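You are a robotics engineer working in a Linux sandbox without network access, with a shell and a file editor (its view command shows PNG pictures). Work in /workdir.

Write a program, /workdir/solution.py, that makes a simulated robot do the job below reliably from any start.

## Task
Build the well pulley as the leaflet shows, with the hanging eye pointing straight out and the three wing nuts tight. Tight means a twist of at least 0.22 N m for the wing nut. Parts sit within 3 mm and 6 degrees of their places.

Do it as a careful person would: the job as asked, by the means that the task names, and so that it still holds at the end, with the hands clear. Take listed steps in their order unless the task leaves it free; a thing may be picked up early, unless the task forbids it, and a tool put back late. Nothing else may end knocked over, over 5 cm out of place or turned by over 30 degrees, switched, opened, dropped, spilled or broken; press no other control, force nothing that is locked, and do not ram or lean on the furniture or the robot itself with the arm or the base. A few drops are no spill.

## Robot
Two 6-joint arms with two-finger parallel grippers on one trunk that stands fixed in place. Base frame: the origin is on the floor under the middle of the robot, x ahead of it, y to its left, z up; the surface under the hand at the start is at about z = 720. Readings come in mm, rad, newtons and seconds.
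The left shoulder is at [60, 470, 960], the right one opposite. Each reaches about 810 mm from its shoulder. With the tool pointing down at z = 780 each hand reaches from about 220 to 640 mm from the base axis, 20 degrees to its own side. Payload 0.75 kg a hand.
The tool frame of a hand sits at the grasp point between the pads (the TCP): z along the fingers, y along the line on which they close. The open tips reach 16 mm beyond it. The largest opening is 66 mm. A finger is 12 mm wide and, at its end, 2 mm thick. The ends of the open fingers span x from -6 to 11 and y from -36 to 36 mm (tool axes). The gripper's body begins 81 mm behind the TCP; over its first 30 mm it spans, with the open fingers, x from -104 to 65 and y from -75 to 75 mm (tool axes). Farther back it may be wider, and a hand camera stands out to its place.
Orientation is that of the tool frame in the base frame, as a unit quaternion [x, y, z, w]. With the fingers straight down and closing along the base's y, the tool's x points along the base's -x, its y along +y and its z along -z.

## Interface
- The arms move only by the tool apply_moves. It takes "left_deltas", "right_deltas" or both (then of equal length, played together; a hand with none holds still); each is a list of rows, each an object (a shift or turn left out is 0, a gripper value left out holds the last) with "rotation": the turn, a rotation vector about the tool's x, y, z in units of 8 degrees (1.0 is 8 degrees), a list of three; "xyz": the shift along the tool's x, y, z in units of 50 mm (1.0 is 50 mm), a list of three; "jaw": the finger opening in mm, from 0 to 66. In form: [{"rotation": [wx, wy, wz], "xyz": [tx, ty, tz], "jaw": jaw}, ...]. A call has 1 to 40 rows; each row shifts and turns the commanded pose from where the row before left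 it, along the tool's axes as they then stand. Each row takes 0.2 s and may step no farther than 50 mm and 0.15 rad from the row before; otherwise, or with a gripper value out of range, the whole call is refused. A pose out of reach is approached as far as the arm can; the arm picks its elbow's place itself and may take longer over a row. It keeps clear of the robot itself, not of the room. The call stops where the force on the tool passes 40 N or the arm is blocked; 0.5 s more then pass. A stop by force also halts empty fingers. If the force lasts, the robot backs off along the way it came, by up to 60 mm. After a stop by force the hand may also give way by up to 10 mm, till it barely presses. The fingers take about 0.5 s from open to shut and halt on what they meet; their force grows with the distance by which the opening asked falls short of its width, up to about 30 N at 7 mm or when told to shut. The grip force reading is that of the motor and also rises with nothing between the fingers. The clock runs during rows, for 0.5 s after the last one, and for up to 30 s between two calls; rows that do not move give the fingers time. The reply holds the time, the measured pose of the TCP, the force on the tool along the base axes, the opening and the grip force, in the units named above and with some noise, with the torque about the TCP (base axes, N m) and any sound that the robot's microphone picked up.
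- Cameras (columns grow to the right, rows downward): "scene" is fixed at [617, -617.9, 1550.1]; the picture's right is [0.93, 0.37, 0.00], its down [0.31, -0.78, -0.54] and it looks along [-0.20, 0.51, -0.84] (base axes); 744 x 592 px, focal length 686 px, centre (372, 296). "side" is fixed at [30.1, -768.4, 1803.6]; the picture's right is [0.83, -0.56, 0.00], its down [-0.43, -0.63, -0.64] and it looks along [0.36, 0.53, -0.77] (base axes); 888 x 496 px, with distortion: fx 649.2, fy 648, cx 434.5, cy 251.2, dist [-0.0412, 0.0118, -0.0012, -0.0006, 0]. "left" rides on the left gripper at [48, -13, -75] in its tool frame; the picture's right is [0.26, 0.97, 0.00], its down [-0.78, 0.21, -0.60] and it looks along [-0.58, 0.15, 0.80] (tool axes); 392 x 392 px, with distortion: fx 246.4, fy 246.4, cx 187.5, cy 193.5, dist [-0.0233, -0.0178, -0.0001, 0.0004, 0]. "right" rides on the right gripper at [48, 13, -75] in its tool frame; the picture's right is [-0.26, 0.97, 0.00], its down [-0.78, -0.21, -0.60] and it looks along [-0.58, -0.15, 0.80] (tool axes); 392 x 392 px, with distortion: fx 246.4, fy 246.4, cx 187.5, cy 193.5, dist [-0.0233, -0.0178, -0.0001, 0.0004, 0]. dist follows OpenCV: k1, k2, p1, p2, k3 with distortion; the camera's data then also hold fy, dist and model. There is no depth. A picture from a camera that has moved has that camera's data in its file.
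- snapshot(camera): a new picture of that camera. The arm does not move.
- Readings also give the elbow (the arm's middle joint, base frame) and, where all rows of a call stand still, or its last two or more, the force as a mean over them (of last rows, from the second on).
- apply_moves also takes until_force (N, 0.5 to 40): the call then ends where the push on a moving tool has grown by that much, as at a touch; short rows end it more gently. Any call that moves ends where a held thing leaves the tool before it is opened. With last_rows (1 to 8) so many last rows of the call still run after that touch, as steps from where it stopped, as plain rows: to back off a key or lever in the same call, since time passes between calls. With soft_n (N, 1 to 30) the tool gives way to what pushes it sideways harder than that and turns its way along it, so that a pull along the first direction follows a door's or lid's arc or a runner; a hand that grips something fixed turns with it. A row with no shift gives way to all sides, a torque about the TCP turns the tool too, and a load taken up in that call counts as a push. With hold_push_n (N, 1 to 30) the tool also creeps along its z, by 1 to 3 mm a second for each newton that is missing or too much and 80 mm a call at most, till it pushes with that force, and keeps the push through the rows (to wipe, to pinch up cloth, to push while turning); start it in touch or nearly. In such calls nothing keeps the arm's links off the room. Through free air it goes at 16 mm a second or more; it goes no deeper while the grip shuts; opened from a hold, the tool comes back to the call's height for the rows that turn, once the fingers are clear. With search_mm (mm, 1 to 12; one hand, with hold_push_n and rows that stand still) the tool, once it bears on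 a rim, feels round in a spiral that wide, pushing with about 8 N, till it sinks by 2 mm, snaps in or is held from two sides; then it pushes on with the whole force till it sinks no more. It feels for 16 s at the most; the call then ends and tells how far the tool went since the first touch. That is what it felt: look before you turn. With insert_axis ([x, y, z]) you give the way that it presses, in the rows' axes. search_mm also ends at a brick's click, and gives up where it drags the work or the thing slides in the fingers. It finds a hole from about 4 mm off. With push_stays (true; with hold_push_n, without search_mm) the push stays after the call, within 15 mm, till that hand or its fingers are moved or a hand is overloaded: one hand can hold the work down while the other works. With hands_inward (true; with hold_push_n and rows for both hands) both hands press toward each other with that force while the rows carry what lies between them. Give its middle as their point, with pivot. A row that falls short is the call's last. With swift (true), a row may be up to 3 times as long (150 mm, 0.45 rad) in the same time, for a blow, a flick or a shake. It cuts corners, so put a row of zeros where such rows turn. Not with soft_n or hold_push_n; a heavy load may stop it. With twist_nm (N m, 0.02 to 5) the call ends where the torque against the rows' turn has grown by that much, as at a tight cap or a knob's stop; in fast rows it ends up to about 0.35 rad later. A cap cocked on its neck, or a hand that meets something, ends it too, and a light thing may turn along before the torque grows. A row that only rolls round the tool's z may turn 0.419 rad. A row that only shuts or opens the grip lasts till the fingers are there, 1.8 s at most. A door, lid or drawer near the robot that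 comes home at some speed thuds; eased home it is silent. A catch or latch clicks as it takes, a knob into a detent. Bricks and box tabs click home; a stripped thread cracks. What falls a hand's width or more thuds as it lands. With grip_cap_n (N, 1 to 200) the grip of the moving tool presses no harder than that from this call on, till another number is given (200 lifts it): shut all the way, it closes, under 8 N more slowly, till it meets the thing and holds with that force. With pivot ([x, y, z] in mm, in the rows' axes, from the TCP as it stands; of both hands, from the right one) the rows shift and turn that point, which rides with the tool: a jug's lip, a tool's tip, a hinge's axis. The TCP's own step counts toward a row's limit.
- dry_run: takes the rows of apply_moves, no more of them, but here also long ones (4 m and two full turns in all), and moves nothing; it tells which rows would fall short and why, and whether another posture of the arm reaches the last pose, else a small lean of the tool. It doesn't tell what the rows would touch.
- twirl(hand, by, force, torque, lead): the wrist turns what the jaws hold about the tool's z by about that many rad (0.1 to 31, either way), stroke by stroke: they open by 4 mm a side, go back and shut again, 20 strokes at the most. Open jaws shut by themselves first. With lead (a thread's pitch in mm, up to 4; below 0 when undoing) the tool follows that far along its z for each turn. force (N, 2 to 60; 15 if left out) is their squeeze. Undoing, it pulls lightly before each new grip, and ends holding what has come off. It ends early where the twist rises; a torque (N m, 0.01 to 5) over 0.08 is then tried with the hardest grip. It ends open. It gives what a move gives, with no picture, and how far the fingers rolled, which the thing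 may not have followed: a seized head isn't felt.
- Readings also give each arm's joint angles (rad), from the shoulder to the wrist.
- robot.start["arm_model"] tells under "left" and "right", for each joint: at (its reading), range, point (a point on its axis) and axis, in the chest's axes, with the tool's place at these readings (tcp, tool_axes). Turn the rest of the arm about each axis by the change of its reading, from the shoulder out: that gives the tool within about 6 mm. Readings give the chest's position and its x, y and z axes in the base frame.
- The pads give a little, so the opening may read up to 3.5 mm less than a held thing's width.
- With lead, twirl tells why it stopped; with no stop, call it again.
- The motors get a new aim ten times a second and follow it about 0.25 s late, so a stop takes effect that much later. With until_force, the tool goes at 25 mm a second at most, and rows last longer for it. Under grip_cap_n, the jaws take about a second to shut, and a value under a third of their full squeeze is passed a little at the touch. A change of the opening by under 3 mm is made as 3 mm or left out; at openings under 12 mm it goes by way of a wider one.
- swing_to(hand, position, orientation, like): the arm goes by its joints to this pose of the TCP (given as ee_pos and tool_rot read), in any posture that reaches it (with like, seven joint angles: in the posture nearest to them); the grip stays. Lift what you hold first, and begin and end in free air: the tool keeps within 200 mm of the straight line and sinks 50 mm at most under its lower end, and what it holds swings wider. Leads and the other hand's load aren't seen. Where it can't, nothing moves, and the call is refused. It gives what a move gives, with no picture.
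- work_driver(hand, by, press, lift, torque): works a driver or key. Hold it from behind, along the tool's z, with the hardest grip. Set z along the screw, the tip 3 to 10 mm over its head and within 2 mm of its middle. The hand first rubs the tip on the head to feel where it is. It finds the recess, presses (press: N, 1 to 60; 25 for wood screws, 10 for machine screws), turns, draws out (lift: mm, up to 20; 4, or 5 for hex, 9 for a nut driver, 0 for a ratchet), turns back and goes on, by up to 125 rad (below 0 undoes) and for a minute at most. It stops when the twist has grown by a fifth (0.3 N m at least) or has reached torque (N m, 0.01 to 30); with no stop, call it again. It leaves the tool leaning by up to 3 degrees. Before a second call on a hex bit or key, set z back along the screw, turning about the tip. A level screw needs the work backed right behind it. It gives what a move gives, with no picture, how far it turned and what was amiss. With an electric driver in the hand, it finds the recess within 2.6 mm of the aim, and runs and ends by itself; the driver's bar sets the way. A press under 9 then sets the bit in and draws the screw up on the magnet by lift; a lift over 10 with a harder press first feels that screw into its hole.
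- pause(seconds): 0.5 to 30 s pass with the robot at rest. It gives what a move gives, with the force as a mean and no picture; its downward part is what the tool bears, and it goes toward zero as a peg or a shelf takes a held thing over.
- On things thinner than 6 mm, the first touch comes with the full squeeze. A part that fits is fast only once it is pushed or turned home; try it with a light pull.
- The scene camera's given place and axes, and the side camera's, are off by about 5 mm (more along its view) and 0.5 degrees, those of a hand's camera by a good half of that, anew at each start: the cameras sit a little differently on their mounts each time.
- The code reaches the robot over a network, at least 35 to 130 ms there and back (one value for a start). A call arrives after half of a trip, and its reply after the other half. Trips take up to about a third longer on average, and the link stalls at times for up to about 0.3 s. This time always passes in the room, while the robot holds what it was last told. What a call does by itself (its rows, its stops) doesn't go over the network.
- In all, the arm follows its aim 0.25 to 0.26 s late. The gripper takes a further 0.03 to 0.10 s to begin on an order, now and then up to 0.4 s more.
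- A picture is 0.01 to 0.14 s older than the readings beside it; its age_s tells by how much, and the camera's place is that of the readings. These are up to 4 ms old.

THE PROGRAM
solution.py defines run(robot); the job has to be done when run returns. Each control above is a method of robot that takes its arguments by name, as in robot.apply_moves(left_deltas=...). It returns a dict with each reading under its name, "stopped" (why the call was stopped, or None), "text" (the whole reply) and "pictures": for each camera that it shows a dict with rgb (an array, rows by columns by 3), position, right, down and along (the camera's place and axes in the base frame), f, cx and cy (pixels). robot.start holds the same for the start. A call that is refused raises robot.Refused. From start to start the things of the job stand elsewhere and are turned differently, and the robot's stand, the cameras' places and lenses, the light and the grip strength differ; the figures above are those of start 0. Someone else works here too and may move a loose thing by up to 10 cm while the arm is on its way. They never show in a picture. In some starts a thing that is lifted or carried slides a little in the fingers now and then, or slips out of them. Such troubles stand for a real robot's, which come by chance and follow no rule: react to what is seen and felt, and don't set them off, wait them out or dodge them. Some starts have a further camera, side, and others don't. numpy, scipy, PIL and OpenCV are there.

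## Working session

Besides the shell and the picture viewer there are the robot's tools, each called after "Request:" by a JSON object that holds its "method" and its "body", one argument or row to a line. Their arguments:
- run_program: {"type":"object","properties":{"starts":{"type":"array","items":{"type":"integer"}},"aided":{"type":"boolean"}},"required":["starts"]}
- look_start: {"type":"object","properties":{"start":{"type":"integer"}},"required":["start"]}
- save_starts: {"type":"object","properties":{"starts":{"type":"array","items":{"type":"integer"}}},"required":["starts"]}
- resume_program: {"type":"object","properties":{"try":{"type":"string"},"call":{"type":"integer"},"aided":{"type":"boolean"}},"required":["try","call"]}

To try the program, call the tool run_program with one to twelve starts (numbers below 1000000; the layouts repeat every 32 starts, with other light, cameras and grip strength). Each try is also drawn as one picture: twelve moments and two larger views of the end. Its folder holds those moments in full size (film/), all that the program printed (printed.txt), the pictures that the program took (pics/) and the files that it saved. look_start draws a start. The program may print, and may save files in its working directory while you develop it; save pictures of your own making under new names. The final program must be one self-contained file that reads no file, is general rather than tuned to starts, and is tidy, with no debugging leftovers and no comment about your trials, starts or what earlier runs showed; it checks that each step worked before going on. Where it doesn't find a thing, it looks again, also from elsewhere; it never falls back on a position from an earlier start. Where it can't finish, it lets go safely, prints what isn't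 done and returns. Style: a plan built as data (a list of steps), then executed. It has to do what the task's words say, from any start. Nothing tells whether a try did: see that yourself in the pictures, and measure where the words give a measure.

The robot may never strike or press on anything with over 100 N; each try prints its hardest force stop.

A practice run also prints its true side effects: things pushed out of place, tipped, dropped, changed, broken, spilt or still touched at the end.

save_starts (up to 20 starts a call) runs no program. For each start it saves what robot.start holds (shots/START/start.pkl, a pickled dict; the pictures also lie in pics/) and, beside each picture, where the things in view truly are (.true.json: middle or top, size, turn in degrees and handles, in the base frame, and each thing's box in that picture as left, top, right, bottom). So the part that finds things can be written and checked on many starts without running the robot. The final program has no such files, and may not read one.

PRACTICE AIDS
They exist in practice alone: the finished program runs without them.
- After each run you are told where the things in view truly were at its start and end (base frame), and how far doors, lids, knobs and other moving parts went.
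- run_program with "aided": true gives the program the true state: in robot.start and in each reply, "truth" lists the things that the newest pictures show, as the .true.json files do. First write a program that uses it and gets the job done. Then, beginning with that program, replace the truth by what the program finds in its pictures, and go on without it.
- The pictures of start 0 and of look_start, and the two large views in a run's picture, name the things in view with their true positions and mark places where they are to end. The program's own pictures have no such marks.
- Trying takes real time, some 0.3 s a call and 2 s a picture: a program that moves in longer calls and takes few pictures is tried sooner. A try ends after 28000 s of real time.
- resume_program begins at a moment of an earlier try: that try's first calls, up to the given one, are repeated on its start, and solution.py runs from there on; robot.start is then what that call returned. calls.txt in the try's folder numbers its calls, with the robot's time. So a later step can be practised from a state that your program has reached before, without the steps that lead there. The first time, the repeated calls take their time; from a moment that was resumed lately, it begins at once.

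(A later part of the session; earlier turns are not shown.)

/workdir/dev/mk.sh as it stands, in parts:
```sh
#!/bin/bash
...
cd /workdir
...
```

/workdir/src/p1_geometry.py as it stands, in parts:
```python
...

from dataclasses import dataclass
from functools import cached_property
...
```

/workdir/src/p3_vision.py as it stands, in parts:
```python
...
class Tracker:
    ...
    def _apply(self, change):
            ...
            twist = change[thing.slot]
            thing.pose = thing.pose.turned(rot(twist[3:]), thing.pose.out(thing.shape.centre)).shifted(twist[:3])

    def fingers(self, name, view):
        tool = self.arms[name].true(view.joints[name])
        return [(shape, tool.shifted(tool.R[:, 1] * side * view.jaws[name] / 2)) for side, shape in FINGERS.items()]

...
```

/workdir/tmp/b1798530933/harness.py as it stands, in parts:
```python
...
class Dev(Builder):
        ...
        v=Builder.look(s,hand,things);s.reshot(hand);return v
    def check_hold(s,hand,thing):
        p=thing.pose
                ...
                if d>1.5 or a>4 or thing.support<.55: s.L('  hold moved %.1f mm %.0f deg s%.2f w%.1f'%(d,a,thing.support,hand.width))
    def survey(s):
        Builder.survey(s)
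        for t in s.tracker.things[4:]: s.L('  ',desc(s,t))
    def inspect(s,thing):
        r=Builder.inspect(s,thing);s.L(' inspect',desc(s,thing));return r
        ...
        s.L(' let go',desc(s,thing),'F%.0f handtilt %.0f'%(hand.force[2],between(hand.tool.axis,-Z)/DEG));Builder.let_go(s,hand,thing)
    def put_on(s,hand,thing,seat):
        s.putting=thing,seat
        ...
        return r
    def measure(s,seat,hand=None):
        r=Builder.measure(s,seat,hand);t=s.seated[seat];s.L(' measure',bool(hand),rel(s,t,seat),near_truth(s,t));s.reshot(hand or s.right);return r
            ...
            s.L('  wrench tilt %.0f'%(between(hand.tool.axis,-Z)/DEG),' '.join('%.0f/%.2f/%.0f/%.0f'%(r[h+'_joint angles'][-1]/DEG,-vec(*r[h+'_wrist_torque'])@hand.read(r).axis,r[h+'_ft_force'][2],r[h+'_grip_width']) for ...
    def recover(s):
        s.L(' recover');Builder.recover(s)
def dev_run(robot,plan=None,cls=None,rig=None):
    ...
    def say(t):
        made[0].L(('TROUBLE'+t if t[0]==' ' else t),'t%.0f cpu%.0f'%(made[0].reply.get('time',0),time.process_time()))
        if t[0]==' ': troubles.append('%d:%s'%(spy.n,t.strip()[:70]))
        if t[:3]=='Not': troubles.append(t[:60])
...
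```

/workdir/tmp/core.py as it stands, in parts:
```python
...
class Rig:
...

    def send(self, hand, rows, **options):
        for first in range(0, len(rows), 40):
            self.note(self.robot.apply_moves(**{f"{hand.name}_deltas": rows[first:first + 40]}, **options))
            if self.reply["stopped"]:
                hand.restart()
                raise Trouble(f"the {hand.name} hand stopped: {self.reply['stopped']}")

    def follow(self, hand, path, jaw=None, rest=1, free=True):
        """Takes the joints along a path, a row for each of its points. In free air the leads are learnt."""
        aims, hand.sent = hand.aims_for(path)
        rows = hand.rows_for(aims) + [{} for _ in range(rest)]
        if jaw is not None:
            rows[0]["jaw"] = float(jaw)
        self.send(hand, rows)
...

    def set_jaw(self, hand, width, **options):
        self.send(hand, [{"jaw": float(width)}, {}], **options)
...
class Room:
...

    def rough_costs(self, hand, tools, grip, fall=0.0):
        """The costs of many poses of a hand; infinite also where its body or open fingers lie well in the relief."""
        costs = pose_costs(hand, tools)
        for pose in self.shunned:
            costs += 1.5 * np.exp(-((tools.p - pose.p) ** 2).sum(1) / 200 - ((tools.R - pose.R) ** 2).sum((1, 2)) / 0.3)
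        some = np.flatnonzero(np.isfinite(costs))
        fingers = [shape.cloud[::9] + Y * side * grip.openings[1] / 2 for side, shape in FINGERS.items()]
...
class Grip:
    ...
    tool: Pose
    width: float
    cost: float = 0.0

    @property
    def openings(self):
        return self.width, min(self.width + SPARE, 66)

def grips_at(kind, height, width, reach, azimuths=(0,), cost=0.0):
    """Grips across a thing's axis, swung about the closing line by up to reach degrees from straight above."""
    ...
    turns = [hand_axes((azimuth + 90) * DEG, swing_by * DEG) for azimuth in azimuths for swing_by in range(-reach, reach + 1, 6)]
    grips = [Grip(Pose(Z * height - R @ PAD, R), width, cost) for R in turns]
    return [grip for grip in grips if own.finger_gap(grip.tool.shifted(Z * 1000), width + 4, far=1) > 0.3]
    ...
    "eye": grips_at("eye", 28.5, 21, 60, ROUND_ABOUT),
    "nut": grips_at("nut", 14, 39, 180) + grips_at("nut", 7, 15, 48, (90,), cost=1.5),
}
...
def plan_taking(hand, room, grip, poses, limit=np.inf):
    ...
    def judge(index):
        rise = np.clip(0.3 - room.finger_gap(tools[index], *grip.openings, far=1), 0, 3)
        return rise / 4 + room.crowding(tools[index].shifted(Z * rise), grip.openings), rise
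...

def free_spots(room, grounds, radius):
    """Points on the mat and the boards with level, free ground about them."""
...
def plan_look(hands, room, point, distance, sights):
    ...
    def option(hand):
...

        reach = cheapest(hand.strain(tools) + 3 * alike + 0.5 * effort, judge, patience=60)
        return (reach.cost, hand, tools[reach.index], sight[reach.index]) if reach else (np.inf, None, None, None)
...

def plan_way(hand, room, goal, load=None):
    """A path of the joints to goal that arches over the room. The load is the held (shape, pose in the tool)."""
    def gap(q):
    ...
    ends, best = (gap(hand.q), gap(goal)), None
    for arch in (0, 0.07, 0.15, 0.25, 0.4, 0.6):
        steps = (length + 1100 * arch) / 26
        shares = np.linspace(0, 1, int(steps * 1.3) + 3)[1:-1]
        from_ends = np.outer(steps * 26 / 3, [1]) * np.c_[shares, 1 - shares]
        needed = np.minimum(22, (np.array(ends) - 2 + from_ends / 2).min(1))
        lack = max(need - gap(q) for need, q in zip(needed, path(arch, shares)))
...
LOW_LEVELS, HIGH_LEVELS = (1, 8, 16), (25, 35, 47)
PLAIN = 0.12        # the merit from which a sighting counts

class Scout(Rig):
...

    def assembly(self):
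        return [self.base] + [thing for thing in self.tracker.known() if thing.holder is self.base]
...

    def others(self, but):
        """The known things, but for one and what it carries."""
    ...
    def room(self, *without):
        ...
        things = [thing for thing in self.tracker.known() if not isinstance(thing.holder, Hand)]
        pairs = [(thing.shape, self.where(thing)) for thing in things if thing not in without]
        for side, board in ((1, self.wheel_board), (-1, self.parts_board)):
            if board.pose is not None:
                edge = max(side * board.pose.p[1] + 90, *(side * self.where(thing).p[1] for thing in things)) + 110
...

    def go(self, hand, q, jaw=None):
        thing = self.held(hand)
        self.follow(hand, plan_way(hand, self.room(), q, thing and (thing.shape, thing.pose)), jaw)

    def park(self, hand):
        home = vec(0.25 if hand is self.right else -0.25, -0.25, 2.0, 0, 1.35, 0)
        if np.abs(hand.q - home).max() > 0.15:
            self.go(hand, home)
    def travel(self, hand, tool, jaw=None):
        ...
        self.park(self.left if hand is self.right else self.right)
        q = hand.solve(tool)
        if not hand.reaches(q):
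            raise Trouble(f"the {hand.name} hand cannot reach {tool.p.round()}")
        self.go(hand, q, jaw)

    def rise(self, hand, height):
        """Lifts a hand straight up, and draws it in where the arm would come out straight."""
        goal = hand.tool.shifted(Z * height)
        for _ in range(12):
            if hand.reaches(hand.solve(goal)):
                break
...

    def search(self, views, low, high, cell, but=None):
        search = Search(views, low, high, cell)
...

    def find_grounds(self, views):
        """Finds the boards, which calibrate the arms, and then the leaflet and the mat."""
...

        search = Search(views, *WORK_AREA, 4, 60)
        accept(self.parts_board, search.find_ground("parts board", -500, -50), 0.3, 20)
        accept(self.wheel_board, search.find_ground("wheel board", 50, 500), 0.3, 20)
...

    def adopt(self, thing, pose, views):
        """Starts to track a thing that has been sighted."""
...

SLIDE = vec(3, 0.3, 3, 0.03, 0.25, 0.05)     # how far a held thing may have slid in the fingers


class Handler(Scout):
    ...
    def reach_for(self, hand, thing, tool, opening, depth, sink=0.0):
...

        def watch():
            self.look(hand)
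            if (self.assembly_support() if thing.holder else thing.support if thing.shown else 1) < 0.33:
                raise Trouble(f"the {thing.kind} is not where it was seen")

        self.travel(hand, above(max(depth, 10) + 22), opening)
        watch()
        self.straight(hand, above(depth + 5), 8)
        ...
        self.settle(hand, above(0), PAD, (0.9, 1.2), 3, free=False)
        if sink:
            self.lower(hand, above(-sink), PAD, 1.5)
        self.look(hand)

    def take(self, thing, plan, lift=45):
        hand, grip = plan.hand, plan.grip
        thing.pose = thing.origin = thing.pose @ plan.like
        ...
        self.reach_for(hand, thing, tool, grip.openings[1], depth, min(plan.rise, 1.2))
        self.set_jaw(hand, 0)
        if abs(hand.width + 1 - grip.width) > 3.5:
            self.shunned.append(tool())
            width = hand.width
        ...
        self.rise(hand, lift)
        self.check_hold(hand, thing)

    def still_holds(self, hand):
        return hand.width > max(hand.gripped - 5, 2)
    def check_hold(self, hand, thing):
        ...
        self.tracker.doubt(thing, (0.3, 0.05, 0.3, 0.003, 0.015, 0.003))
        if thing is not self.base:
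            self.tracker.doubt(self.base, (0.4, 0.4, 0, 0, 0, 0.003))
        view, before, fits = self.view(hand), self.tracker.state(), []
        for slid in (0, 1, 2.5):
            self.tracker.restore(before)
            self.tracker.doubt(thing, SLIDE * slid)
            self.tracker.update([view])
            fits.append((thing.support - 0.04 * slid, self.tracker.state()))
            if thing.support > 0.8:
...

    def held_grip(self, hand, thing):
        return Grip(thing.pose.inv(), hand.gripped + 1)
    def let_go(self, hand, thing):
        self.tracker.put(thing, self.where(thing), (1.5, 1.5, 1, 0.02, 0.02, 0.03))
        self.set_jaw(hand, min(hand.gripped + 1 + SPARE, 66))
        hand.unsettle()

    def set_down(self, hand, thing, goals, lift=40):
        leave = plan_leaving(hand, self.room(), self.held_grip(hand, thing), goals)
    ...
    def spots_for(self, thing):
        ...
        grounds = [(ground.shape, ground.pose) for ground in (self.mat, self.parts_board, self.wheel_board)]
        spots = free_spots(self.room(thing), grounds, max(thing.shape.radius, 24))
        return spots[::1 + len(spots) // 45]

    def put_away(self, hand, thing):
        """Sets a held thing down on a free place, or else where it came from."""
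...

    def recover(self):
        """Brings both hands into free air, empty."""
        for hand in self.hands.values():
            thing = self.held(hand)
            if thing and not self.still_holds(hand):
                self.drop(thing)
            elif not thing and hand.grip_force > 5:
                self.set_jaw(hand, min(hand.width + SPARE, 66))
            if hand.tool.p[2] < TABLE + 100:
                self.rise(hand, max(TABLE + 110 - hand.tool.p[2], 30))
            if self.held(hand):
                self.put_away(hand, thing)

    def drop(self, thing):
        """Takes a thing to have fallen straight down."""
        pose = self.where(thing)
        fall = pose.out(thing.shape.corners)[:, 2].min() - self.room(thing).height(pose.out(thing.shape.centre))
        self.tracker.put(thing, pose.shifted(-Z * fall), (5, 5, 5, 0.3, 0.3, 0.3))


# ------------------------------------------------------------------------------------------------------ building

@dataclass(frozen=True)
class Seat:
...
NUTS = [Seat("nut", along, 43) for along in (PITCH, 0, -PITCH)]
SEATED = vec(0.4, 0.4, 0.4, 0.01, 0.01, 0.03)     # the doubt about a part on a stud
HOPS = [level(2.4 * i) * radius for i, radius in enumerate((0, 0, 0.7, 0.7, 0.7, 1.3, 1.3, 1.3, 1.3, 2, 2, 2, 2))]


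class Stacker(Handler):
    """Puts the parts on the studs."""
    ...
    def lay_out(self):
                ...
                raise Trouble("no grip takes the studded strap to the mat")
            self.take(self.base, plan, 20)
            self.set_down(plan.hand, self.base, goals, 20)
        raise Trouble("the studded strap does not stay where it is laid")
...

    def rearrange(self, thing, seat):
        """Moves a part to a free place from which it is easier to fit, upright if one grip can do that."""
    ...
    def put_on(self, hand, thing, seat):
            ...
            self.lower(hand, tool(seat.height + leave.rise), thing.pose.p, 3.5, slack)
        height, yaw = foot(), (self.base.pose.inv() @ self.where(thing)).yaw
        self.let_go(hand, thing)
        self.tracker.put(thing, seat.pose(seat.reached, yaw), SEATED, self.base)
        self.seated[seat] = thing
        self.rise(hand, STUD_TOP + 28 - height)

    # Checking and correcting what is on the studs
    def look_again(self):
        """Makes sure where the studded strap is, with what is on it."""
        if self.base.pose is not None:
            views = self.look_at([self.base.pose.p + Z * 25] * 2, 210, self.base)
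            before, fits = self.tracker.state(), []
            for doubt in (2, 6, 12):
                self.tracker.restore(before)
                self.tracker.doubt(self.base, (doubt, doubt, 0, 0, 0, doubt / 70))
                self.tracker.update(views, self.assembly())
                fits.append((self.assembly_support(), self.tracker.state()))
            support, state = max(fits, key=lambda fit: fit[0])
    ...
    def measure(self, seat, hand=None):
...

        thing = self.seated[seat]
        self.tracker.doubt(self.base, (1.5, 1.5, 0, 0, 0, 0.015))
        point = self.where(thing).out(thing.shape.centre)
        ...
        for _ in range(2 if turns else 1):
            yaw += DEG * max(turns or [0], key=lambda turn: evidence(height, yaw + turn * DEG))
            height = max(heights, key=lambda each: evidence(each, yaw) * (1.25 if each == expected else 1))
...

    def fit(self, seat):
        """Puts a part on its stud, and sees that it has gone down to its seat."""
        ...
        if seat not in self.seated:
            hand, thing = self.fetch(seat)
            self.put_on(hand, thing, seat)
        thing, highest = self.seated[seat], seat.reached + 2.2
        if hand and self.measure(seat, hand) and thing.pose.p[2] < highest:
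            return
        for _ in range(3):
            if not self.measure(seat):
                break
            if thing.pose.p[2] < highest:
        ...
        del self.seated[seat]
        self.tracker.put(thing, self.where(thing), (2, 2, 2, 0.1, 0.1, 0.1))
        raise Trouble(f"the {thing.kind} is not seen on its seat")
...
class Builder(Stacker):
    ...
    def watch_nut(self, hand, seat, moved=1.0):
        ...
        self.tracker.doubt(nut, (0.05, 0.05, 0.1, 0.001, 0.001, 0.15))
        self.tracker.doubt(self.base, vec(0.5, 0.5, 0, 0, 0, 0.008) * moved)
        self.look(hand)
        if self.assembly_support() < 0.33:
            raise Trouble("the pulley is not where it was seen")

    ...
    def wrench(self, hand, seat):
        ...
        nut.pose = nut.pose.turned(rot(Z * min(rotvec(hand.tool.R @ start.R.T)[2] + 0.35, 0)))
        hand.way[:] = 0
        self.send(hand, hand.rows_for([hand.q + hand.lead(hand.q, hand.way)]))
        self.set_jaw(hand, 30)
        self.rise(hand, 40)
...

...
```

Request:
{"method": "run_program", "body": {
  "starts": [3]
}}

```text
start 3: the program ran to its end; ended at 39 s after 18 calls; force stops 0; side effects: none; picture: runs/022_start3/film.png
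truly, at the start (base frame, mm): studded strap middle [422.0, -42.0, 753.0], turned -90.0 degrees; nylon washer middle [410.0, -290.0, 739.0], turned -90.0 degrees; nylon washer middle [410.0, -348.0, 739.0], turned -90.0 degrees; brass bush middle [311.0, -229.0, 742.0], turned -142.0 degrees; pulley wheel middle [428.0, 240.0, 742.0], turned 96.0 degrees; spacer sleeve middle [356.0, -245.0, 747.0], turned -4.0 degrees; hanging eye middle [480.0, -319.0, 745.0], turned -90.0 degrees; drilled strap middle [397.0, 351.0, 739.0], turned 3.0 degrees; wing nut middle [537.0, -236.0, 726.0], turned 99.0 degrees; wing nut middle [343.0, -290.0, 739.0], turned -90.0 degrees; wing nut middle [343.0, -348.0, 739.0], turned -90.0 degrees; rubber work mat middle [422.0, -42.0, 722.0], turned -90.0 degrees; small parts board middle [415.0, -290.0, 732.0], turned -90.0 degrees; leaflet middle [650.0, -10.0, 853.0], turned -90.0 degrees; wheel board middle [401.0, 281.0, 729.0], turned -87.0 degrees; blue t-shirt middle [464.0, -656.0, 765.0], its own corners (two of the hem, then the upper outer ends) [[563.0, -700.0, 722.0], [530.0, -681.0, 721.0], [560.0, -616.0, 750.0], [561.0, -631.0, 724.0]], the middle of its top edge [405.0, -634.0, 798.0], 12% lying open
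truly, at the end (base frame, mm): studded strap middle [422.0, -42.0, 753.0], turned -90.0 degrees; nylon washer middle [410.0, -290.0, 739.0], turned -90.0 degrees; nylon washer middle [410.0, -348.0, 739.0], turned -90.0 degrees; brass bush middle [311.0, -229.0, 742.0], turned -142.0 degrees; pulley wheel middle [428.0, 240.0, 742.0], turned 96.0 degrees; spacer sleeve middle [356.0, -245.0, 747.0], turned -4.0 degrees; hanging eye middle [480.0, -319.0, 745.0], turned -90.0 degrees; drilled strap middle [397.0, 351.0, 739.0], turned 3.0 degrees; wing nut middle [537.0, -236.0, 726.0], turned 99.0 degrees; wing nut middle [343.0, -290.0, 739.0], turned -90.0 degrees; wing nut middle [343.0, -348.0, 739.0], turned -90.0 degrees; rubber work mat middle [422.0, -42.0, 722.0], turned -90.0 degrees; small parts board middle [415.0, -290.0, 732.0], turned -90.0 degrees; leaflet middle [650.0, -10.0, 853.0], turned -90.0 degrees; wheel board middle [401.0, 281.0, 729.0], turned -87.0 degrees; blue t-shirt middle [464.0, -656.0, 765.0], its own corners (two of the hem, then the upper outer ends) [[563.0, -700.0, 722.0], [530.0, -681.0, 721.0], [560.0, -616.0, 750.0], [561.0, -631.0, 724.0]], the middle of its top edge [405.0, -634.0, 798.0], 12% lying open
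yond and back q [ 16.4  -0.5 108.9   0.5  68.9 173.7] aim-q [0.79, -0.59, -0.41, -0.44, 0.07, -59.14] [('right hand out of reach, approached as far as the arm can', 'row 11 (row 11: joint 6 at its end (1 is at the shoulder); short by 1.0 mm and 0.297 rad)')] None
still q [ 16.4  -0.5 108.8   0.5  68.9 173.7] aim-q [0.78, -0.62, -0.34, -0.44, 0.03, -59.15] [] None
beyond q [ 15.8  -0.5 108.8   1.1  68.9 173.6] aim-q [1.39, -0.59, -0.3, -1.06, -0.0, 21.17] [('right hand out of reach, approached as far as the arm can', 'row 1 (row 1: joint 6 at its end (1 is at the shoulder); short by 1.0 mm and 0.349 rad)')] None
back q [ 15.9  -0.6 108.7   1.1  69.   95.3] aim-q [1.32, -0.53, -0.26, -1.05, -0.03, 19.33] [] None
time: 12.7
left_ee_pos: [351.5, 37.0, 967.2]
left_tool_rot: [0.002, 1.0, 0.008, -0.004]
left_ft_force: [-0.1, 0.2, 0.3]
left_wrist_torque: [-0.02, 0.05, -0.03]
left_grip_width: 65.9
left_finger_force: 0.0
left_joint angles: [0.979, 0.634, 0.0, 0.935, -0.002, 1.59, 0.976]
left_elbow: [186.0, 282.9, 1
swung q [ 15.8  -0.6 108.7   1.1  69.   95.2] aim-q [0.04, -0.01, 0.01, -0.0, -0.0, 0.05] [] None
home q [ 17.3   0.8 109.3  -0.1  68.5   0.1] aim-q [-0.06, -0.26, -0.09, -0.09, 0.04, -0.37] [] None
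a q [ 17.1   5.7 109.1   0.2  68.7  -0.4] aim-q [-0.09, -0.05, -0.92, 0.06, 0.33, 0.06] [] None
b q [ 17.3   0.4 108.7  -0.3  69.   -0. ] aim-q [-0.05, -1.62, -0.7, 0.07, 0.09, 0.06] [] None
body q [ 59.  -15.7 141.   -2.1  52.8  43. ] aim-q [-0.01, -1.18, 0.27, 0.2, 0.06, -0.14] [] None
.004, 0.022]
right_ft_force: [2.3, 4.9, 0.9]
right_wrist_torque: [-0.19, 0.06, 0.06]
right_grip_width: 65.9
right_finger_force: 0.1
right_joint angles: [1.03, -0.471, 0.0, 2.656, -0.035, 0.922, 0.747]
right_elbow: [17.0, -541.0, 1254.0]
right joints allow a turn about the tool's z of: [2.269, -3.665]
chest position: [-0.0, 0.1, 960.1]
chest axes: [[1.0, 0.0, 0.0], [0.0, 1.0, 0.0], [0.0, 0.0, 1.0]]
still q [ 58.9 -15.7 141.   -2.   52.8  42.7] aim-q [0.07, -1.19, 0.26, 0.08, 0.02, 0.13] [] None
time: 31.2
left_ee_pos: [351.4, 37.0, 967.1]
left_tool_rot: [0.002, 1.0, 0.008, -0.004]
left_ft_forc
swung q [ 58.9 -15.7 141.   -2.   52.8  42.7] aim-q [-0.01, -0.0, -0.05, 0.0, 0.05, -0.01] [] None
home q [ 17.3  -0.3 109.5   0.3  68.7  -0.2] aim-q [-0.22, 0.18, -1.13, 0.21, 0.42, -0.33] [] None
a q [ 17.    5.6 108.9   0.1  69.   -0. ] aim-q [-0.02, 0.29, -1.17, -0.12, 0.18, 0.03] [] None
b q [ 17.1   0.4 108.6  -0.1  69.   -0. ] aim-q [0.17, -1.37, -0.89, -0.03, -0.29, 0.02] [] None
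```

```bash
cd /workdir/dev; cat > ed2.py <<'E'
from sub import *
# ---- motion
cut('p4','    def send(','    def follow(','''    def send(self, hand, rows, **options):
        for first in range(0, len(rows), 40):
            self.note(self.robot.apply_moves(**{f"{hand.name}_deltas": rows[first:first + 40]}, **options))
            stopped, short = self.reply["stopped"], [str(why) for key, why in self.reply.items() if "out of reach" in key]
            if stopped or short:
                hand.restart()
                if not stopped:
                    with suppress(self.robot.Refused):
                        self.robot.swing_to(hand=hand.name, position=self.reply[f"{hand.name}_ee_pos"],
                                            orientation=self.reply[f"{hand.name}_tool_rot"])
                raise Trouble(f"the {hand.name} hand did not get there: {stopped or short[0]}")

''')
sub('p1','from dataclasses import','from contextlib import suppress\nfrom dataclasses import')
sub('p4','''    def set_jaw(''','''    def relax(self, hand, back=0.7):
        """Takes the push out of an arm where it stands, and pulls back by a share of what its friction holds."""
        hand.way *= -back
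        self.send(hand, hand.rows_for([hand.q + hand.lead(hand.q, hand.way)]))

    def set_jaw(''')
sub('p9b','''        hand.way[:] = 0
        self.send(hand, hand.rows_for([hand.q + hand.lead(hand.q, hand.way)]))
''','''        self.relax(hand, 0)
''')
# ---- planning
sub('p5','''    def rough_costs(self, hand, tools, grip, fall=0.0):
        """The costs of many poses of a hand; infinite also where its body or open fingers lie well in the relief."""
        costs = pose_costs(hand, tools)
        for pose in self.shunned:
            costs += 1.5 * np.exp(-((tools.p - pose.p) ** 2).sum(1) / 200 - ((tools.R - pose.R) ** 2).sum((1, 2)) / 0.3)
''','''    def misgivings(self, tools):
        return sum(1.5 * np.exp(-((tools.p - pose.p) ** 2).sum(1) / 400 - ((tools.R - pose.R) ** 2).sum((1, 2)) / 0.3)
                   for pose in self.shunned)

    def rough_costs(self, hand, tools, grip, fall=0.0):
        """The costs of many poses of a hand; infinite also where its body or open fingers lie well in the relief."""
        costs = pose_costs(hand, tools) + self.misgivings(tools)
''')
sub('p5','cheapest(hand.strain(tools) + 3 * alike + 0.5 * effort,','cheapest(hand.strain(tools) + room.misgivings(tools) + 3 * alike + 0.5 * effort,')
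sub('p5','''    width: float
    cost: float = 0.0

    @property''','''    width: float
    cost: float = 0.0
    leeway: float = 3.0     # how much higher it still holds

    @property''')
sub('p5','''def grips_at(kind, height, width, reach, azimuths=(0,), cost=0.0):''','''def grips_at(kind, height, width, reach, azimuths=(0,), cost=0.0, leeway=3.0):''')
sub('p5','R), width, cost) for R in turns]','R), width, cost, leeway) for R in turns]')
sub('p5','grips_at("nut", 14, 39, 180) +','grips_at("nut", 14, 39, 180, leeway=4.5) +')
sub('p5','*grip.openings, far=1), 0, 3)','*grip.openings, far=1), 0, grip.leeway)')
sub('p5','''def free_spots(''','''def onward_costs(hands, room, kind, poses, goals):
    """For each of many poses of a thing, about what it costs at least to take it on from there to some goals."""
    alike, costs = likes(kind), np.full(len(poses.p), np.inf)
    alike = alike[np.abs(alike.R[:, 0, 0]) > 0.99] if np.all(np.abs(poses.axis[:, 2]) < 0.6) else alike[::1 + len(alike.p) // 8]
    for hand in hands:
        for grip in GRIPS[kind]:
            leave = grip.cost + (room.rough_costs(hand, goals.poses @ grip.tool, grip, goals.fall) + goals.costs).min(initial=np.inf)
            for like in alike if np.isfinite(leave) else ():
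                some = np.flatnonzero(costs > leave)
                costs[some] = np.minimum(costs[some], leave + room.rough_costs(hand, poses[some] @ like @ grip.tool, grip, 2))
    return costs


def free_spots(''')
sub('p5','''def plan_way(hand, room, goal, load=None):
    """A path of the joints to goal that arches over the room. The load is the held (shape, pose in the tool)."""''',
'''def plan_way(hand, room, goal, load=None, clearance=22, pace=26):
    """A path of the joints to goal that arches over the room. The load is the held (shape, pose in the tool)."""''')
sub('p5','''    for arch in (0, 0.07, 0.15, 0.25, 0.4, 0.6):
        steps = (length + 1100 * arch) / 26
''','''    for arch in (0, 0.03, 0.07, 0.15, 0.25, 0.4, 0.6):
        steps = (length + 1100 * arch) / pace
''')
sub('p5','np.outer(steps * 26 / 3, [1]) * np.c_[shares, 1 - shares]','steps * pace / 3 * np.c_[shares, 1 - shares]')
sub('p5','np.minimum(22, (np.array(ends)','np.minimum(clearance, (np.array(ends)')
E
python3 ed2.py; grep -n "shunned\|lost_at" ../src/*.py | cut -c1-150
```

```text
../src/p3_vision.py:162:        self.lost_at = None    # where it was last known to be, while it is missing
../src/p5_planning.py:13:    def __init__(self, pairs, shunned=()):
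../src/p5_planning.py:14:        self.pairs, self.shunned = pairs, shunned
../src/p5_planning.py:43:                   for pose in self.shunned)
../src/p7_scout.py:22:        self.shunned = []
../src/p7_scout.py:50:        return Room(pairs, self.shunned)
../src/p8_handling.py:58:            self.shunned.append(tool())
../src/p8_handling.py:76:            self.shunned.append(tool())
```

```bash
cd /workdir/dev; cat > ed3.py <<'E'
from sub import *
cut('p4','    def send(','    def follow(','''    def send(self, hand, rows, **options):
        for first in range(0, len(rows), 40):
            try:
                self.note(self.robot.apply_moves(**{f"{hand.name}_deltas": rows[first:first + 40]}, **options))
                why = self.reply["stopped"] or next((why for key, why in self.reply.items() if "out of reach" in key), None)
            except self.robot.Refused as refusal:
                why = refusal
            if why:
                hand.restart()
                # A stop sets the command to the measured pose; else a swing to that pose does.
                if why is not self.reply["stopped"]:
                    with suppress(self.robot.Refused):
                        self.robot.swing_to(hand=hand.name, position=self.reply[f"{hand.name}_ee_pos"],
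                                            orientation=self.reply[f"{hand.name}_tool_rot"])
                raise Trouble(f"the {hand.name} hand did not get there: {why}")

''')
cut('p5','    alike, costs = likes(kind), np.full','    for hand in hands:\n        for grip in GRIPS[kind]:\n            leave','''    alike, costs = likes(kind), np.full(len(poses.p), np.inf)
    alike = alike[np.abs(alike.R[:, 0, 0]) > 0.99]
''')
sub('p5','For each of many poses of a thing, about','For many poses of a thing that lies on its side, about')
# ---- scout
cut('p7','    def assembly(self):','    def others(','''    def with_parts(self, thing):
        return [thing] + [part for part in self.tracker.known() if part.holder is thing]

    def support(self, thing):
        """How much of the outline of a thing and the parts on it the last pictures bore out, as far as they showed it."""
        parts = self.with_parts(thing)
        return (1 + sum(part.shown * part.support for part in parts)) / (1 + sum(part.shown for part in parts))

    def refit(self, views, thing, doubts, good=0.45):
        """Fits pictures with ever more doubt about a thing till the fit is good, and keeps the best. Returns its support."""
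        before, fits = self.tracker.state(), []
        for doubt in doubts:
            self.tracker.restore(before)
            self.tracker.doubt(thing, doubt)
            self.tracker.update(views)
            fits.append((self.support(thing) - 0.04 * len(fits), self.tracker.state()))
            if self.support(thing) > good:
                break
        self.tracker.restore(max(fits, key=lambda fit: fit[0])[1])
        return self.support(thing)

''')
sub('p7','''        pairs = [(thing.shape, self.where(thing)) for thing in things if thing not in without]
''','''        pairs = [(thing.shape, self.where(thing)) for thing in things if thing not in without]
        pairs.append((SHAPES["stand"], flat(Z * TABLE)))
''')
cut('p7','    def go(','    def park(','''    def go(self, hand, q, jaw=None):
        thing = self.held(hand)
        # At full reach the shoulder barely lifts the studded strap, so that is carried low and slowly.
        care = {"clearance": 4, "pace": 8} if thing is self.base else {}
        self.follow(hand, plan_way(hand, self.room(), q, thing and (thing.shape, thing.pose), **care), jaw)

''')
cut('p7','        q = hand.solve(tool)\n        if not hand.reaches(q)','    def rise(','''        q = hand.solve(tool)
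        try:
            if not hand.reaches(q):
                raise Trouble(f"the {hand.name} hand cannot reach {tool.p.round()}")
            self.go(hand, q, jaw)
        except Trouble:
            self.shunned.append(tool)
            raise

''')
cut('p7','    def search(','    def find_grounds(','''    def search(self, views, low, high, cell, but=None, on_top=False):
        """A search that passes over the known things; on_top, it also takes in what lies on the large parts."""
        search = Search(views, low, high, cell)
        for thing in self.others(but):
            if on_top and thing.kind in LARGE:
                search.taken.append((thing.shape, self.where(thing)))
            elif thing.kind not in GROUNDS and not isinstance(thing.holder, Hand):
                search.cover(thing.shape, self.where(thing))
        return search

''')
sub('p7','''PLAIN = 0.12''','''LARGE = ("studded strap", "drilled strap", "wheel")
PLAIN = 0.12''')
cut('p7','        search = Search(views, *WORK_AREA, 4, 60)\n        accept(self.parts_board','    def adopt(','''        def fit(thing, hand, least, rough=False):
            self.tracker.update([view for view in views if view.name == hand.name], [thing], rough)
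            if thing.support < least:
                raise Trouble(f"the pictures do not agree on where the {thing.kind} is")

        search = Search(views, *WORK_AREA, 4, 60)
        for board, hand, span in ((self.parts_board, self.right, (-500, -50)), (self.wheel_board, self.left, (50, 500))):
            accept(board, search.find_ground(board.kind, *span), 0.3, 20)
            fit(board, hand, 0.6, rough=True)
        self.tracker.update(views, [])
        accept(self.leaflet, find_leaflet(views), 0.7, 0)
        search = Search(views, *WORK_AREA, 4, 60)
        search.cover(self.leaflet.shape, self.leaflet.pose)
        accept(self.mat, search.find_ground("mat", -200, 200), 0.3, 8)
        for hand in (self.right, self.left):
            fit(self.mat, hand, 0.5)
        self.tracker.update(views, [])
        accept(self.leaflet, find_leaflet(views), 0.7, 0)

''')
cut('p7','    def inspect(',None,'''    def lose(self, thing):
        thing.lost_at = self.where(thing).out(thing.shape.centre)
        thing.pose = thing.holder = None

    def inspect(self, thing):
        """Looks closely where a loose thing is thought to be, and takes its pose anew. False if it isn't there."""
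        centre, radius = thing.pose.out(thing.shape.centre), thing.shape.radius
        lowest = thing.pose.out(thing.shape.corners)[:, 2].min() - TABLE
        on_top = any(other.shape.distance(self.where(other).into(centre[None]))[0] < min(radius, 25)
                     for other in self.others(thing) if other.kind in LARGE)
        views = []
        for count in (2, 1):
            views += self.look_at([centre] * (len(views) + count), 130 + radius, thing)[len(views):]
            if not views:
                break
            search = self.search(views, centre - 23, centre + 23, 0.75 if radius < 30 else 1.5, thing, on_top)
            found = search.sightings(thing.kind, 4, [max(lowest + change, 0) for change in (-4, 1)], leaning=True)
            if found and found[0].merit > PLAIN:
                self.adopt(thing, found[0].pose, views)
                self.tracker.update(views, [thing])
                if thing.support > thing.least_support + 0.1:
                    return True
        self.lose(thing)
        return False

    def locate(self, thing):
        """Makes sure where a loose thing is: where it was last seen, near there or anywhere on the table."""
        if thing.pose is not None and self.inspect(thing):
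            return
        last = thing.lost_at
        for number in range(last is None, 3):
            views = self.raster(number) if number else self.look_over(last)
            area = WORK_AREA if number else (last - 165, last + 165)
            for levels, on_top in ((LOW_LEVELS, False), (HIGH_LEVELS, True), (LOW_LEVELS, True)):
                for sighting in self.search(views, *area, 1.5, thing, on_top).sightings(thing.kind, 6, levels)[:2]:
                    if sighting.merit > 0.7 * PLAIN:
                        self.adopt(thing, sighting.pose, views)
                        if self.inspect(thing):
                            return
        thing.lost_at = last
        raise Trouble(f"the {thing.kind} is nowhere to be seen")
''')
# ---- handling
sub('p8','''SLIDE = vec(3, 0.3, 3, 0.03, 0.25, 0.05)     # how far a held thing may have slid in the fingers
''','''SLIDE = vec(3, 0.3, 3, 0.03, 0.25, 0.05)     # how far a held thing may have slid in the fingers
SHOVE = vec(1, 1, 0, 0, 0, 0.014)            # a small push of a thing over the table
''')
cut('p8','        def watch():\n            self.look(hand)','        self.travel(hand, above(max','''        def watch():
            watched = thing.holder or thing
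            if self.refit([self.view(hand)], watched, np.outer((0, 2, 5), SHOVE)) < watched.least_support + 0.03:
                self.shunned.append(tool())
                raise Trouble(f"the {thing.kind} is not where it was seen")

''')
sub('p8','''        if sink:
            self.lower(hand, above(-sink), PAD, 1.5)
        self.look(hand)
''','''        if sink:
            self.lower(hand, above(-sink), PAD, 1.5)
        if hand.force[2] > 3:
            self.relax(hand)
        self.look(hand)
''')
sub('p8','''        self.set_jaw(hand, 0)
        if abs(hand.width + 1 - grip.width) > 3.5:''','''        self.set_jaw(hand, 0)
        self.jostle(thing.pose.p)
        if abs(hand.width + 1 - grip.width) > 3.5:''')
sub('p8','''    def take(self, thing, plan, lift=45):''','''    def jostle(self, point):
        """Allows for the board at a point to have slid under the fingers, with what lies on it."""
        def over(board, place):
            return board.shape.distance(board.pose.into(vec(*place[:2], TABLE + 4)[None]))[0] < 15

        for board in (self.parts_board, self.wheel_board):
            if over(board, point):
                self.tracker.doubt(board, 1.5 * SHOVE, [thing for thing in self.tracker.known() if thing.kind in LOOKS
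                                                        and thing.holder is None and over(board, thing.pose.p)])

    def take(self, thing, plan, lift=45):''')
cut('p8','        if thing is not self.base:\n            self.tracker.doubt(self.base, (0.4','    def held_grip(','''        if thing is not self.base:
            self.tracker.doubt(self.base, 0.4 * SHOVE)
        view = self.view(hand)
        if self.refit([view], thing, np.outer((0, 1, 2.5), SLIDE), 0.8) < thing.least_support + 0.03:
            raise Trouble(f"the {thing.kind} has turned in the fingers")
        return view

''')
sub('p8','''        self.set_jaw(hand, min(hand.gripped + 1 + SPARE, 66))
        hand.unsettle()
''','''        self.set_jaw(hand, min(hand.gripped + 1 + SPARE, 66))
        self.jostle(thing.pose.p)
        hand.unsettle()
''')
sub('p8','''thing.pose.out(thing.shape.centre))
        self.let_go(hand, thing)
        self.rise(hand, 45)
''','''thing.pose.out(thing.shape.centre))
        self.relax(hand)
        self.let_go(hand, thing)
        self.rise(hand, 45)
''')
sub('p8','''        spots = free_spots(self.room(thing), grounds, max(thing.shape.radius, 24))
''','''        spots = free_spots(self.room(thing), grounds, max(thing.shape.radius, 24))
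        if thing is not self.base and len(spots):
            spots = spots[self.base.shape.distance(self.base.pose.into(spots)) > 55]
''')
cut('p8','    def recover(',None,'''    def recover(self):
        """Brings both hands into free air, empty."""
        for hand in self.hands.values():
            thing = self.held(hand)
            if thing and not self.still_holds(hand):
                self.lose(thing)
            if not self.held(hand) and hand.grip_force > 5:
                self.set_jaw(hand, min(hand.width + SPARE, 66))
            if hand.tool.p[2] < TABLE + 100 and self.held(hand) is not self.base:
                self.rise(hand, max(TABLE + 110 - hand.tool.p[2], 30))
            if self.held(hand):
                self.put_away(hand, thing)

    def give_up_holds(self):
        """Lowers what the hands still hold on to whatever is under it, and lets it go."""
        for hand in self.hands.values():
            thing = self.held(hand)
            if thing:
                with suppress(Trouble):
                    self.lower(hand, hand.tool.shifted(Z * (TABLE - hand.tool.p[2])), PAD, 4.0)
                self.let_go(hand, thing)
                self.rise(hand, 45)
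''')
# ---- building
sub('p9a','''            self.take(self.base, plan, 20)
            self.set_down(plan.hand, self.base, goals, 20)''','''            self.take(self.base, plan, 12)
            self.set_down(plan.hand, self.base, goals, 12)''')
cut('p9a','    def rearrange(','    def put_on(','''    def rearrange(self, thing, seat, lying):
        """Moves a part to a free place from which it is easier to fit, upright if one grip can do that well.

        False if no grip moves it.
        """
        hands, spots = self.hands.values(), self.spots_for(thing)
        reach = np.min([least_tilts(hand, spots) ** 2 + least_tilts(hand, self.stud(seat)) ** 2 for hand in hands], 0)
        # A part that is let go at a slant rights itself.
        slants = {0: 0} | {sign * tilt: tilt / 20 for tilt in SLANTS.get(thing.kind, ()) for sign in (1, -1)}
        upright = goals_at(spots, thing.kind, slants)
        upright.costs += np.repeat(2 * reach, len(slants) * len(SPINS.p))
        goals, plan = upright, self.plan(thing, upright, 16.0)
        if lying and (plan is None or plan.cost > 5):
            turned = goals_at(spots, thing.kind, {117 if thing.kind == "nut" else 90: 2.0})
            turned.costs += onward_costs(hands, self.room(thing), thing.kind, turned.poses, upright)
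            better = self.plan(thing, turned, plan.cost if plan else 22.0)
            goals, plan = (turned, better) if better else (goals, plan)
        if plan:
            self.take(thing, plan)
            self.set_down(plan.hand, thing, goals)
        return plan is not None

    def fetch(self, seat):
        """Takes a loose part so that it can go on to its stud; returns the hand and the part."""
        def rank(thing):
            """A part that is missing or lies close to the pulley may be in the way, so it comes first."""
            in_the_way = thing.pose is None or self.base.shape.distance(self.base.pose.into(thing.pose.p[None]))[0] < 45
            return thing.tries + (-2.5 if in_the_way else thing.pose.tilt / 4)

        thing = min((thing for thing in self.all(seat.kind) if thing.holder is None), key=rank)
        thing.tries += 1
        for moves in range(4):
            self.locate(thing)
            lying = thing.kind in SLANTS and (thing.pose.axis[2] if thing.kind == "nut" else abs(thing.pose.axis[2])) < 0.8
            plan = self.plan(thing, self.seat_goals(seat), 2.5 + moves if lying else 7 + 5 * moves)
            if plan or not self.rearrange(thing, seat, lying):
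                plan = plan or self.plan(thing, self.seat_goals(seat), 16.0)
                break
        if plan is None:
            raise Trouble(f"no grip takes the {thing.kind} to its stud")
        self.take(thing, plan)
        return plan.hand, thing

''')
sub('p9a','''SEATED = vec(''','''SLANTS = {"nut": (12, 24, 30), "bush": (8,), "sleeve": (8,)}     # degrees from which a part that can lie rights itself
SEATED = vec(''')
sub('p9a','''            self.check_hold(hand, thing)
            if self.assembly_support() < 0.33:
                raise''','''            view = self.check_hold(hand, thing)
            if self.support(self.base) < 0.33 and self.refit([view], self.base, np.outer((2, 5), SHOVE)) < 0.4:
                raise''')
sub('p9a','''        height, yaw = foot(), (self.base.pose.inv() @ self.where(thing)).yaw
        self.let_go(hand, thing)
        self.tracker.put(thing, seat.pose(seat.reached, yaw), SEATED, self.base)
        self.seated[seat] = thing
        self.rise(hand, STUD_TOP + 28 - height)
''','''        height = foot()
        self.let_go(hand, thing)
        self.expect_on(thing, seat)
        self.rise(hand, STUD_TOP + 28 - height)

    def expect_on(self, thing, seat):
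        self.tracker.put(thing, seat.pose(seat.reached, (self.base.pose.inv() @ self.where(thing)).yaw), SEATED, self.base)
        self.seated[seat] = thing
''')
cut('p9a','        if self.base.pose is not None:\n            views','    def measure(','''        if self.base.pose is not None:
            views = self.look_at([self.base.pose.p + Z * 25] * 2, 210, self.base)
            if self.refit(views, self.base, np.outer((2, 6, 12), SHOVE), 0.7) > 0.5:
                return
        if self.mat.pose is not None:
            self.locate(self.base)

''')
sub('p9a','''key=lambda turn: evidence(height, yaw + turn * DEG))''','''key=lambda turn: evidence(height, yaw + turn * DEG) * (1 + 0.2 / (1 + (turn / 12) ** 2)))''')
sub('p9a','''        self.tracker.doubt(self.base, (1.5, 1.5, 0, 0, 0, 0.015))''','''        self.tracker.doubt(self.base, 1.5 * SHOVE)''')
sub('p9a','''            hand, thing = self.fetch(seat)
            self.put_on(hand, thing, seat)
''','''            hand, thing = self.fetch(seat)
            try:
                self.put_on(hand, thing, seat)
            except Trouble:
                if not self.still_holds(hand) and norm((self.where(thing).p - self.stud(seat))[:2]) < 5:
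                    self.expect_on(thing, seat)
                raise
''')
sub('p9b','''        self.tracker.doubt(self.base, vec(0.5, 0.5, 0, 0, 0, 0.008) * moved)
        self.look(hand)
        if self.assembly_support() < 0.33:
''','''        if self.refit([self.view(hand)], self.base, np.outer((0.5 * moved, 2 * moved), SHOVE)) < 0.33:
''')
cut('p9c','def succeeds(',None,'''def succeeds(*actions):
    """Runs some actions; says what went wrong, if anything did."""
    try:
        for action in actions:
            action()
    except Exception as trouble:
        print(f"  {trouble}")
        return False
    return True


def carry_out(step, builder):
    for attempt in range(TRIES):
        if succeeds(*[builder.look_again] * (attempt > 0), lambda: step.do(builder)):
            return True
        if not any(succeeds(builder.recover) for _ in range(3)):
            succeeds(builder.give_up_holds)
    return False


def run(robot):
    builder = Builder(robot)
    left = list(PLAN)
    while left and carry_out(left[0], builder):
        print(f"Done: {left.pop(0).aim}.")
    any(succeeds(builder.withdraw) for _ in range(3))
    if left:
        print("Not done: " + "; ".join(step.aim for step in left) + ".")
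''')
E
python3 ed3.py; grep -n "assembly" ../src/*.py harness.py | cut -c1-150
```

```text
(no output)
```

```bash
cd /workdir/dev; cat > ed4.py <<'E'
from sub import *
f='/workdir/dev/harness.py'
cut(f,'    def check_hold(','    def survey(','''    def refit(s,views,thing,*a):
        r=Builder.refit(s,views,thing,*a)
        if views and views[-1] is s.last_view: s.tracker.aim(s.last_view);s.reshot(s.hands[s.last_view.name])
        if r<.45 and thing.holder is None: s.L('  refit',thing.kind,'s%.2f'%r)
        return r
    def check_hold(s,hand,thing):
        p=thing.pose
        try: return Builder.check_hold(s,hand,thing)
        finally:
            if thing.holder is hand:
                c=thing.shape.centre;d=norm(p.out(c)-thing.pose.out(c));a=between(p.axis,thing.pose.axis)/DEG
                if d>1.5 or a>4 or thing.support<.55: s.L('  hold moved %.1f mm %.0f deg s%.2f w%.1f'%(d,a,thing.support,hand.width))
''')
sub(f,'''        if t[0]==' ': troubles''','''        if sys.exc_info()[0] not in (None,Trouble): log(traceback.format_exc());troubles.append(traceback.format_exc()[-300:])
        if t[0]==' ': troubles''')
sub(f,'''    def recover(s):''','''    def rearrange(s,thing,seat,lying):
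        s.L(' rearrange',lying);return Builder.rearrange(s,thing,seat,lying)
    def recover(s):''')
E
python3 ed4.py; ./mk.sh exp/full.py; cat > q4.py <<'E'
from rv import *
import re
np.set_printoptions(precision=2)
def tinted(v,kind,pose,pairs):
    pts=pose.out(SKETCHES[kind].core);seen=v.shows(pts)
    for sh,p in pairs: seen&=~sh.hides(p.into(pts),p.into(v.pose.p),.6)
    return (sample(v.tint(LOOKS[kind].tint),v.pixels(pts[seen])[None])[0].mean() if seen.any() else -1),seen.sum()
for st in (3,21,20,12):
    d=rundir(21,st);S,L=shots(d);rig=Builder(Fake(start_of(d)));kind=None
    for line in open(d+'/log.txt'):
        m=re.match(r'\[(\d+)\|(\d+)\]  let go (.*?) \[',line)
        if m: kind=m[3]
        m=re.match(r'\[(\d+)\|(\d+)\]  measure True',line)
        if m and kind:
            s=S[int(m[2])-1];v=refeed(rig,s);v.pose=s[0].pose
            base=[p for k,p in s[1] if k=='studded strap'][0]
            c=[(k,p) for k,p in s[1] if k==kind];k,p=min(c,key=lambda kp:norm((kp[1].p-s[2].p))-.5*kp[1].p[2])
            print(st,m[2],kind,'%.2f %d'%tinted(v,kind,p,[(SHAPES[a],b) for a,b in s[1] if b is not p]),end=' | ')
            # the same place before the part came
            out=[]
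            for s0 in S[:int(m[2])-4][-14:]:
                v0=refeed(rig,s0);v0.pose=s0[0].pose
                t,n=tinted(v0,kind,p,[(SHAPES[a],b) for a,b in s0[1]])
                if n>4: out.append(round(float(t),2))
            print(out[-4:]);kind=None
E
python3 q4.py
```

```text
3 29 washer 1.00 16 | [1.0, 1.0, 1.0, 1.0]
3 39 bush 0.33 14 | [0.0, 0.0, 0.0]
3 53 wheel 1.00 9 | [0.0, 0.0, 0.0, 0.12]
3 63 washer 1.00 16 | [0.5, 0.44, 0.33, 0.0]
3 75 sleeve 0.90 14 | [0.03, 0.07]
3 85 eye 0.73 14 | [0.2]
3 97 drilled strap 0.95 17 | [0.31, 0.29, 0.23, 0.31]
3 109 nut 0.98 20 | [1.0, 0.94, 1.0, 0.86]
3 216 nut 1.00 20 | [1.0, 0.79, 1.0]
21 44 washer 0.95 20 | [0.29, 0.13]
20 46 washer 1.00 17 | [1.0, 1.0, 1.0, 1.0]
20 66 bush 0.51 15 | [0.0, 0.0]
20 90 wheel 1.00 12 | [0.0, 0.1, 0.0, 0.0]
20 110 washer 1.00 17 | [0.11, 0.15, 0.06]
20 120 sleeve 0.69 14 | [0.21, 0.39, 0.32, 0.34]
20 134 eye 0.87 14 | [0.0]
20 154 drilled strap 0.83 14 | [0.35, 0.17]
12 36 washer 1.00 16 | [0.0, 0.0, 1.0, 1.0]
12 66 bush 0.98 10 | [0.0, 0.0, 0.0, 0.0]
12 80 wheel 1.00 10 | [0.0, 0.0, 0.0, 0.0]
12 92 washer 0.98 16 | [0.0, 0.0, 0.0, 0.0]
```

```bash
cd /workdir/dev; cat > ed5.py <<'E'
from sub import *
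cut('p9a','    def fetch(','    def put_on(','''    def choose(self, seat):
        """The loose part to fit next. One that is missing or close to the pulley may be in the way, and comes first."""
        def rank(thing):
            in_the_way = thing.pose is None or self.base.shape.distance(self.base.pose.into(thing.pose.p[None]))[0] < 45
            return thing.tries + (-2.5 if in_the_way else thing.pose.tilt / 4)

        thing = min((thing for thing in self.all(seat.kind) if thing.holder is None), key=rank)
        thing.tries += 1
        return thing

    def fetch(self, thing, seat):
        """Takes a loose part so that it can go on to its stud; returns the hand."""
        for moves in range(4):
            lying = thing.kind in SLANTS and not stands(thing)
            plan = self.plan(thing, self.seat_goals(seat), 2.5 + moves if lying else 7 + 5 * moves)
            if plan or moves == 3 or not self.rearrange(thing, seat, lying):
                break
            self.locate(thing)
        plan = plan or self.plan(thing, self.seat_goals(seat), 16.0)
        if plan is None:
            raise Trouble(f"no grip takes the {thing.kind} to its stud")
        self.take(thing, plan)
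        return plan.hand

''')
sub('p9a','''class Stacker(Handler):''','''def stands(thing):
    return (thing.pose.axis[2] if thing.kind == "nut" else abs(thing.pose.axis[2])) > 0.8


class Stacker(Handler):''')
cut('p9a','    def fit(self, seat):','        thing, highest =','''    def foot_on_stud(self, thing, seat):
        """The height of the foot of a part that has been found on its stud; None if it is elsewhere."""
        half = thing.shape.corners[:, 2].max() / 2
        x, y, z = self.base.pose.into(thing.pose.out(Z * half))
        return z - half if stands(thing) and np.hypot(x - seat.along, y) < 3 and z - half < STUD_TOP - 2 else None

    def bring(self, thing, seat):
        """Takes a part to its stud and lets it go there; returns the hand."""
        hand = self.fetch(thing, seat)
        try:
            self.put_on(hand, thing, seat)
        except Trouble:
            # A part that has slipped right over its stud is first looked for there.
            if not self.still_holds(hand) and norm((self.where(thing).p - self.stud(seat))[:2]) < 5:
                self.tracker.put(thing, self.base.pose @ seat.pose(seat.reached), ASTRAY)
            raise
        return hand

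    def fit(self, seat):
        """Puts a part on its stud, and sees that it has gone down to its seat."""
        hand, highest = None, seat.reached + 2.2
        if seat not in self.seated:
            thing = self.choose(seat)
            self.locate(thing)
            foot = self.foot_on_stud(thing, seat)
            if foot is None:
                hand = self.bring(thing, seat)
            else:
                self.expect_on(thing, seat)
                if foot < highest:
                    return
''')
sub('p9a','        thing, highest = self.seated[seat], seat.reached + 2.2\n','        thing = self.seated[seat]\n')
sub('p9a','self.where(thing), (2, 2, 2, 0.1, 0.1, 0.1))','self.where(thing), ASTRAY)')
sub('p9a','''HOPS = [''','''ASTRAY = vec(2, 2, 2, 0.1, 0.1, 0.1)              # and about one that may have missed it
HOPS = [''')
E
python3 ed5.py; ./mk.sh exp/full.py; cat > q5.py <<'E'
from offline import *
for s in STARTS:
    R=raw(s);st=pickle.load(open(f'/workdir/shots/{s}/start.pkl','rb'));rig=Builder(Fake(st));t0=time.time()
    views=[feed(rig,r) for r in R[:12]]
    try:
        rig.find_grounds(views);print(s,'%.0fs'%(time.time()-t0),[(t.pose.p.round().tolist(),round(t.pose.yaw/DEG)) for t in rig.tracker.things[:4]],(rig.left.errors[:6]/DEG).round(1))
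    except Trouble as e: print(s,e,rig.mat.support,rig.parts_board.support,rig.wheel_board.support)
from rv import rundir,shots,refeed,start_of
for s in (20,21,4,12,3):
    d=rundir(21,s);S,L=shots(d);rig=Builder(Fake(start_of(d)));views=[refeed(rig,x) for x in S[:12]]
    T=truths(L) if 0 else None
    try:
        rig.find_grounds(views);print(s,[(t.pose.p.round().tolist(),round(t.pose.yaw/DEG)) for t in rig.tracker.things[:4]],(rig.left.errors[:6]/DEG).round(1))
    except Trouble as e: print(s,e,rig.mat.support,rig.parts_board.support,rig.wheel_board.support)
    print('   true',[(t['centre'],t['yaw']) for n in ('rubber work mat','small parts board','wheel board') for t in json.load(open(f'/workdir/shots/{s}/pics/000_scene.true.json')) if t['name']==n]) if 0 else 0
E
timeout 550 python3 q5.py
```

```text
Traceback (most recent call last):
  File "/workdir/dev/q5.py", line 4, in <module>
    views=[feed(rig,r) for r in R[:12]]
           ~~~~^^^^^^^
  File "/workdir/dev/offline.py", line 10, in feed
    tag,name,pic,joints,jaws=r
    ^^^^^^^^^^^^^^^^^^^^^^^^
ValueError: too many values to unpack (expected 5)
```

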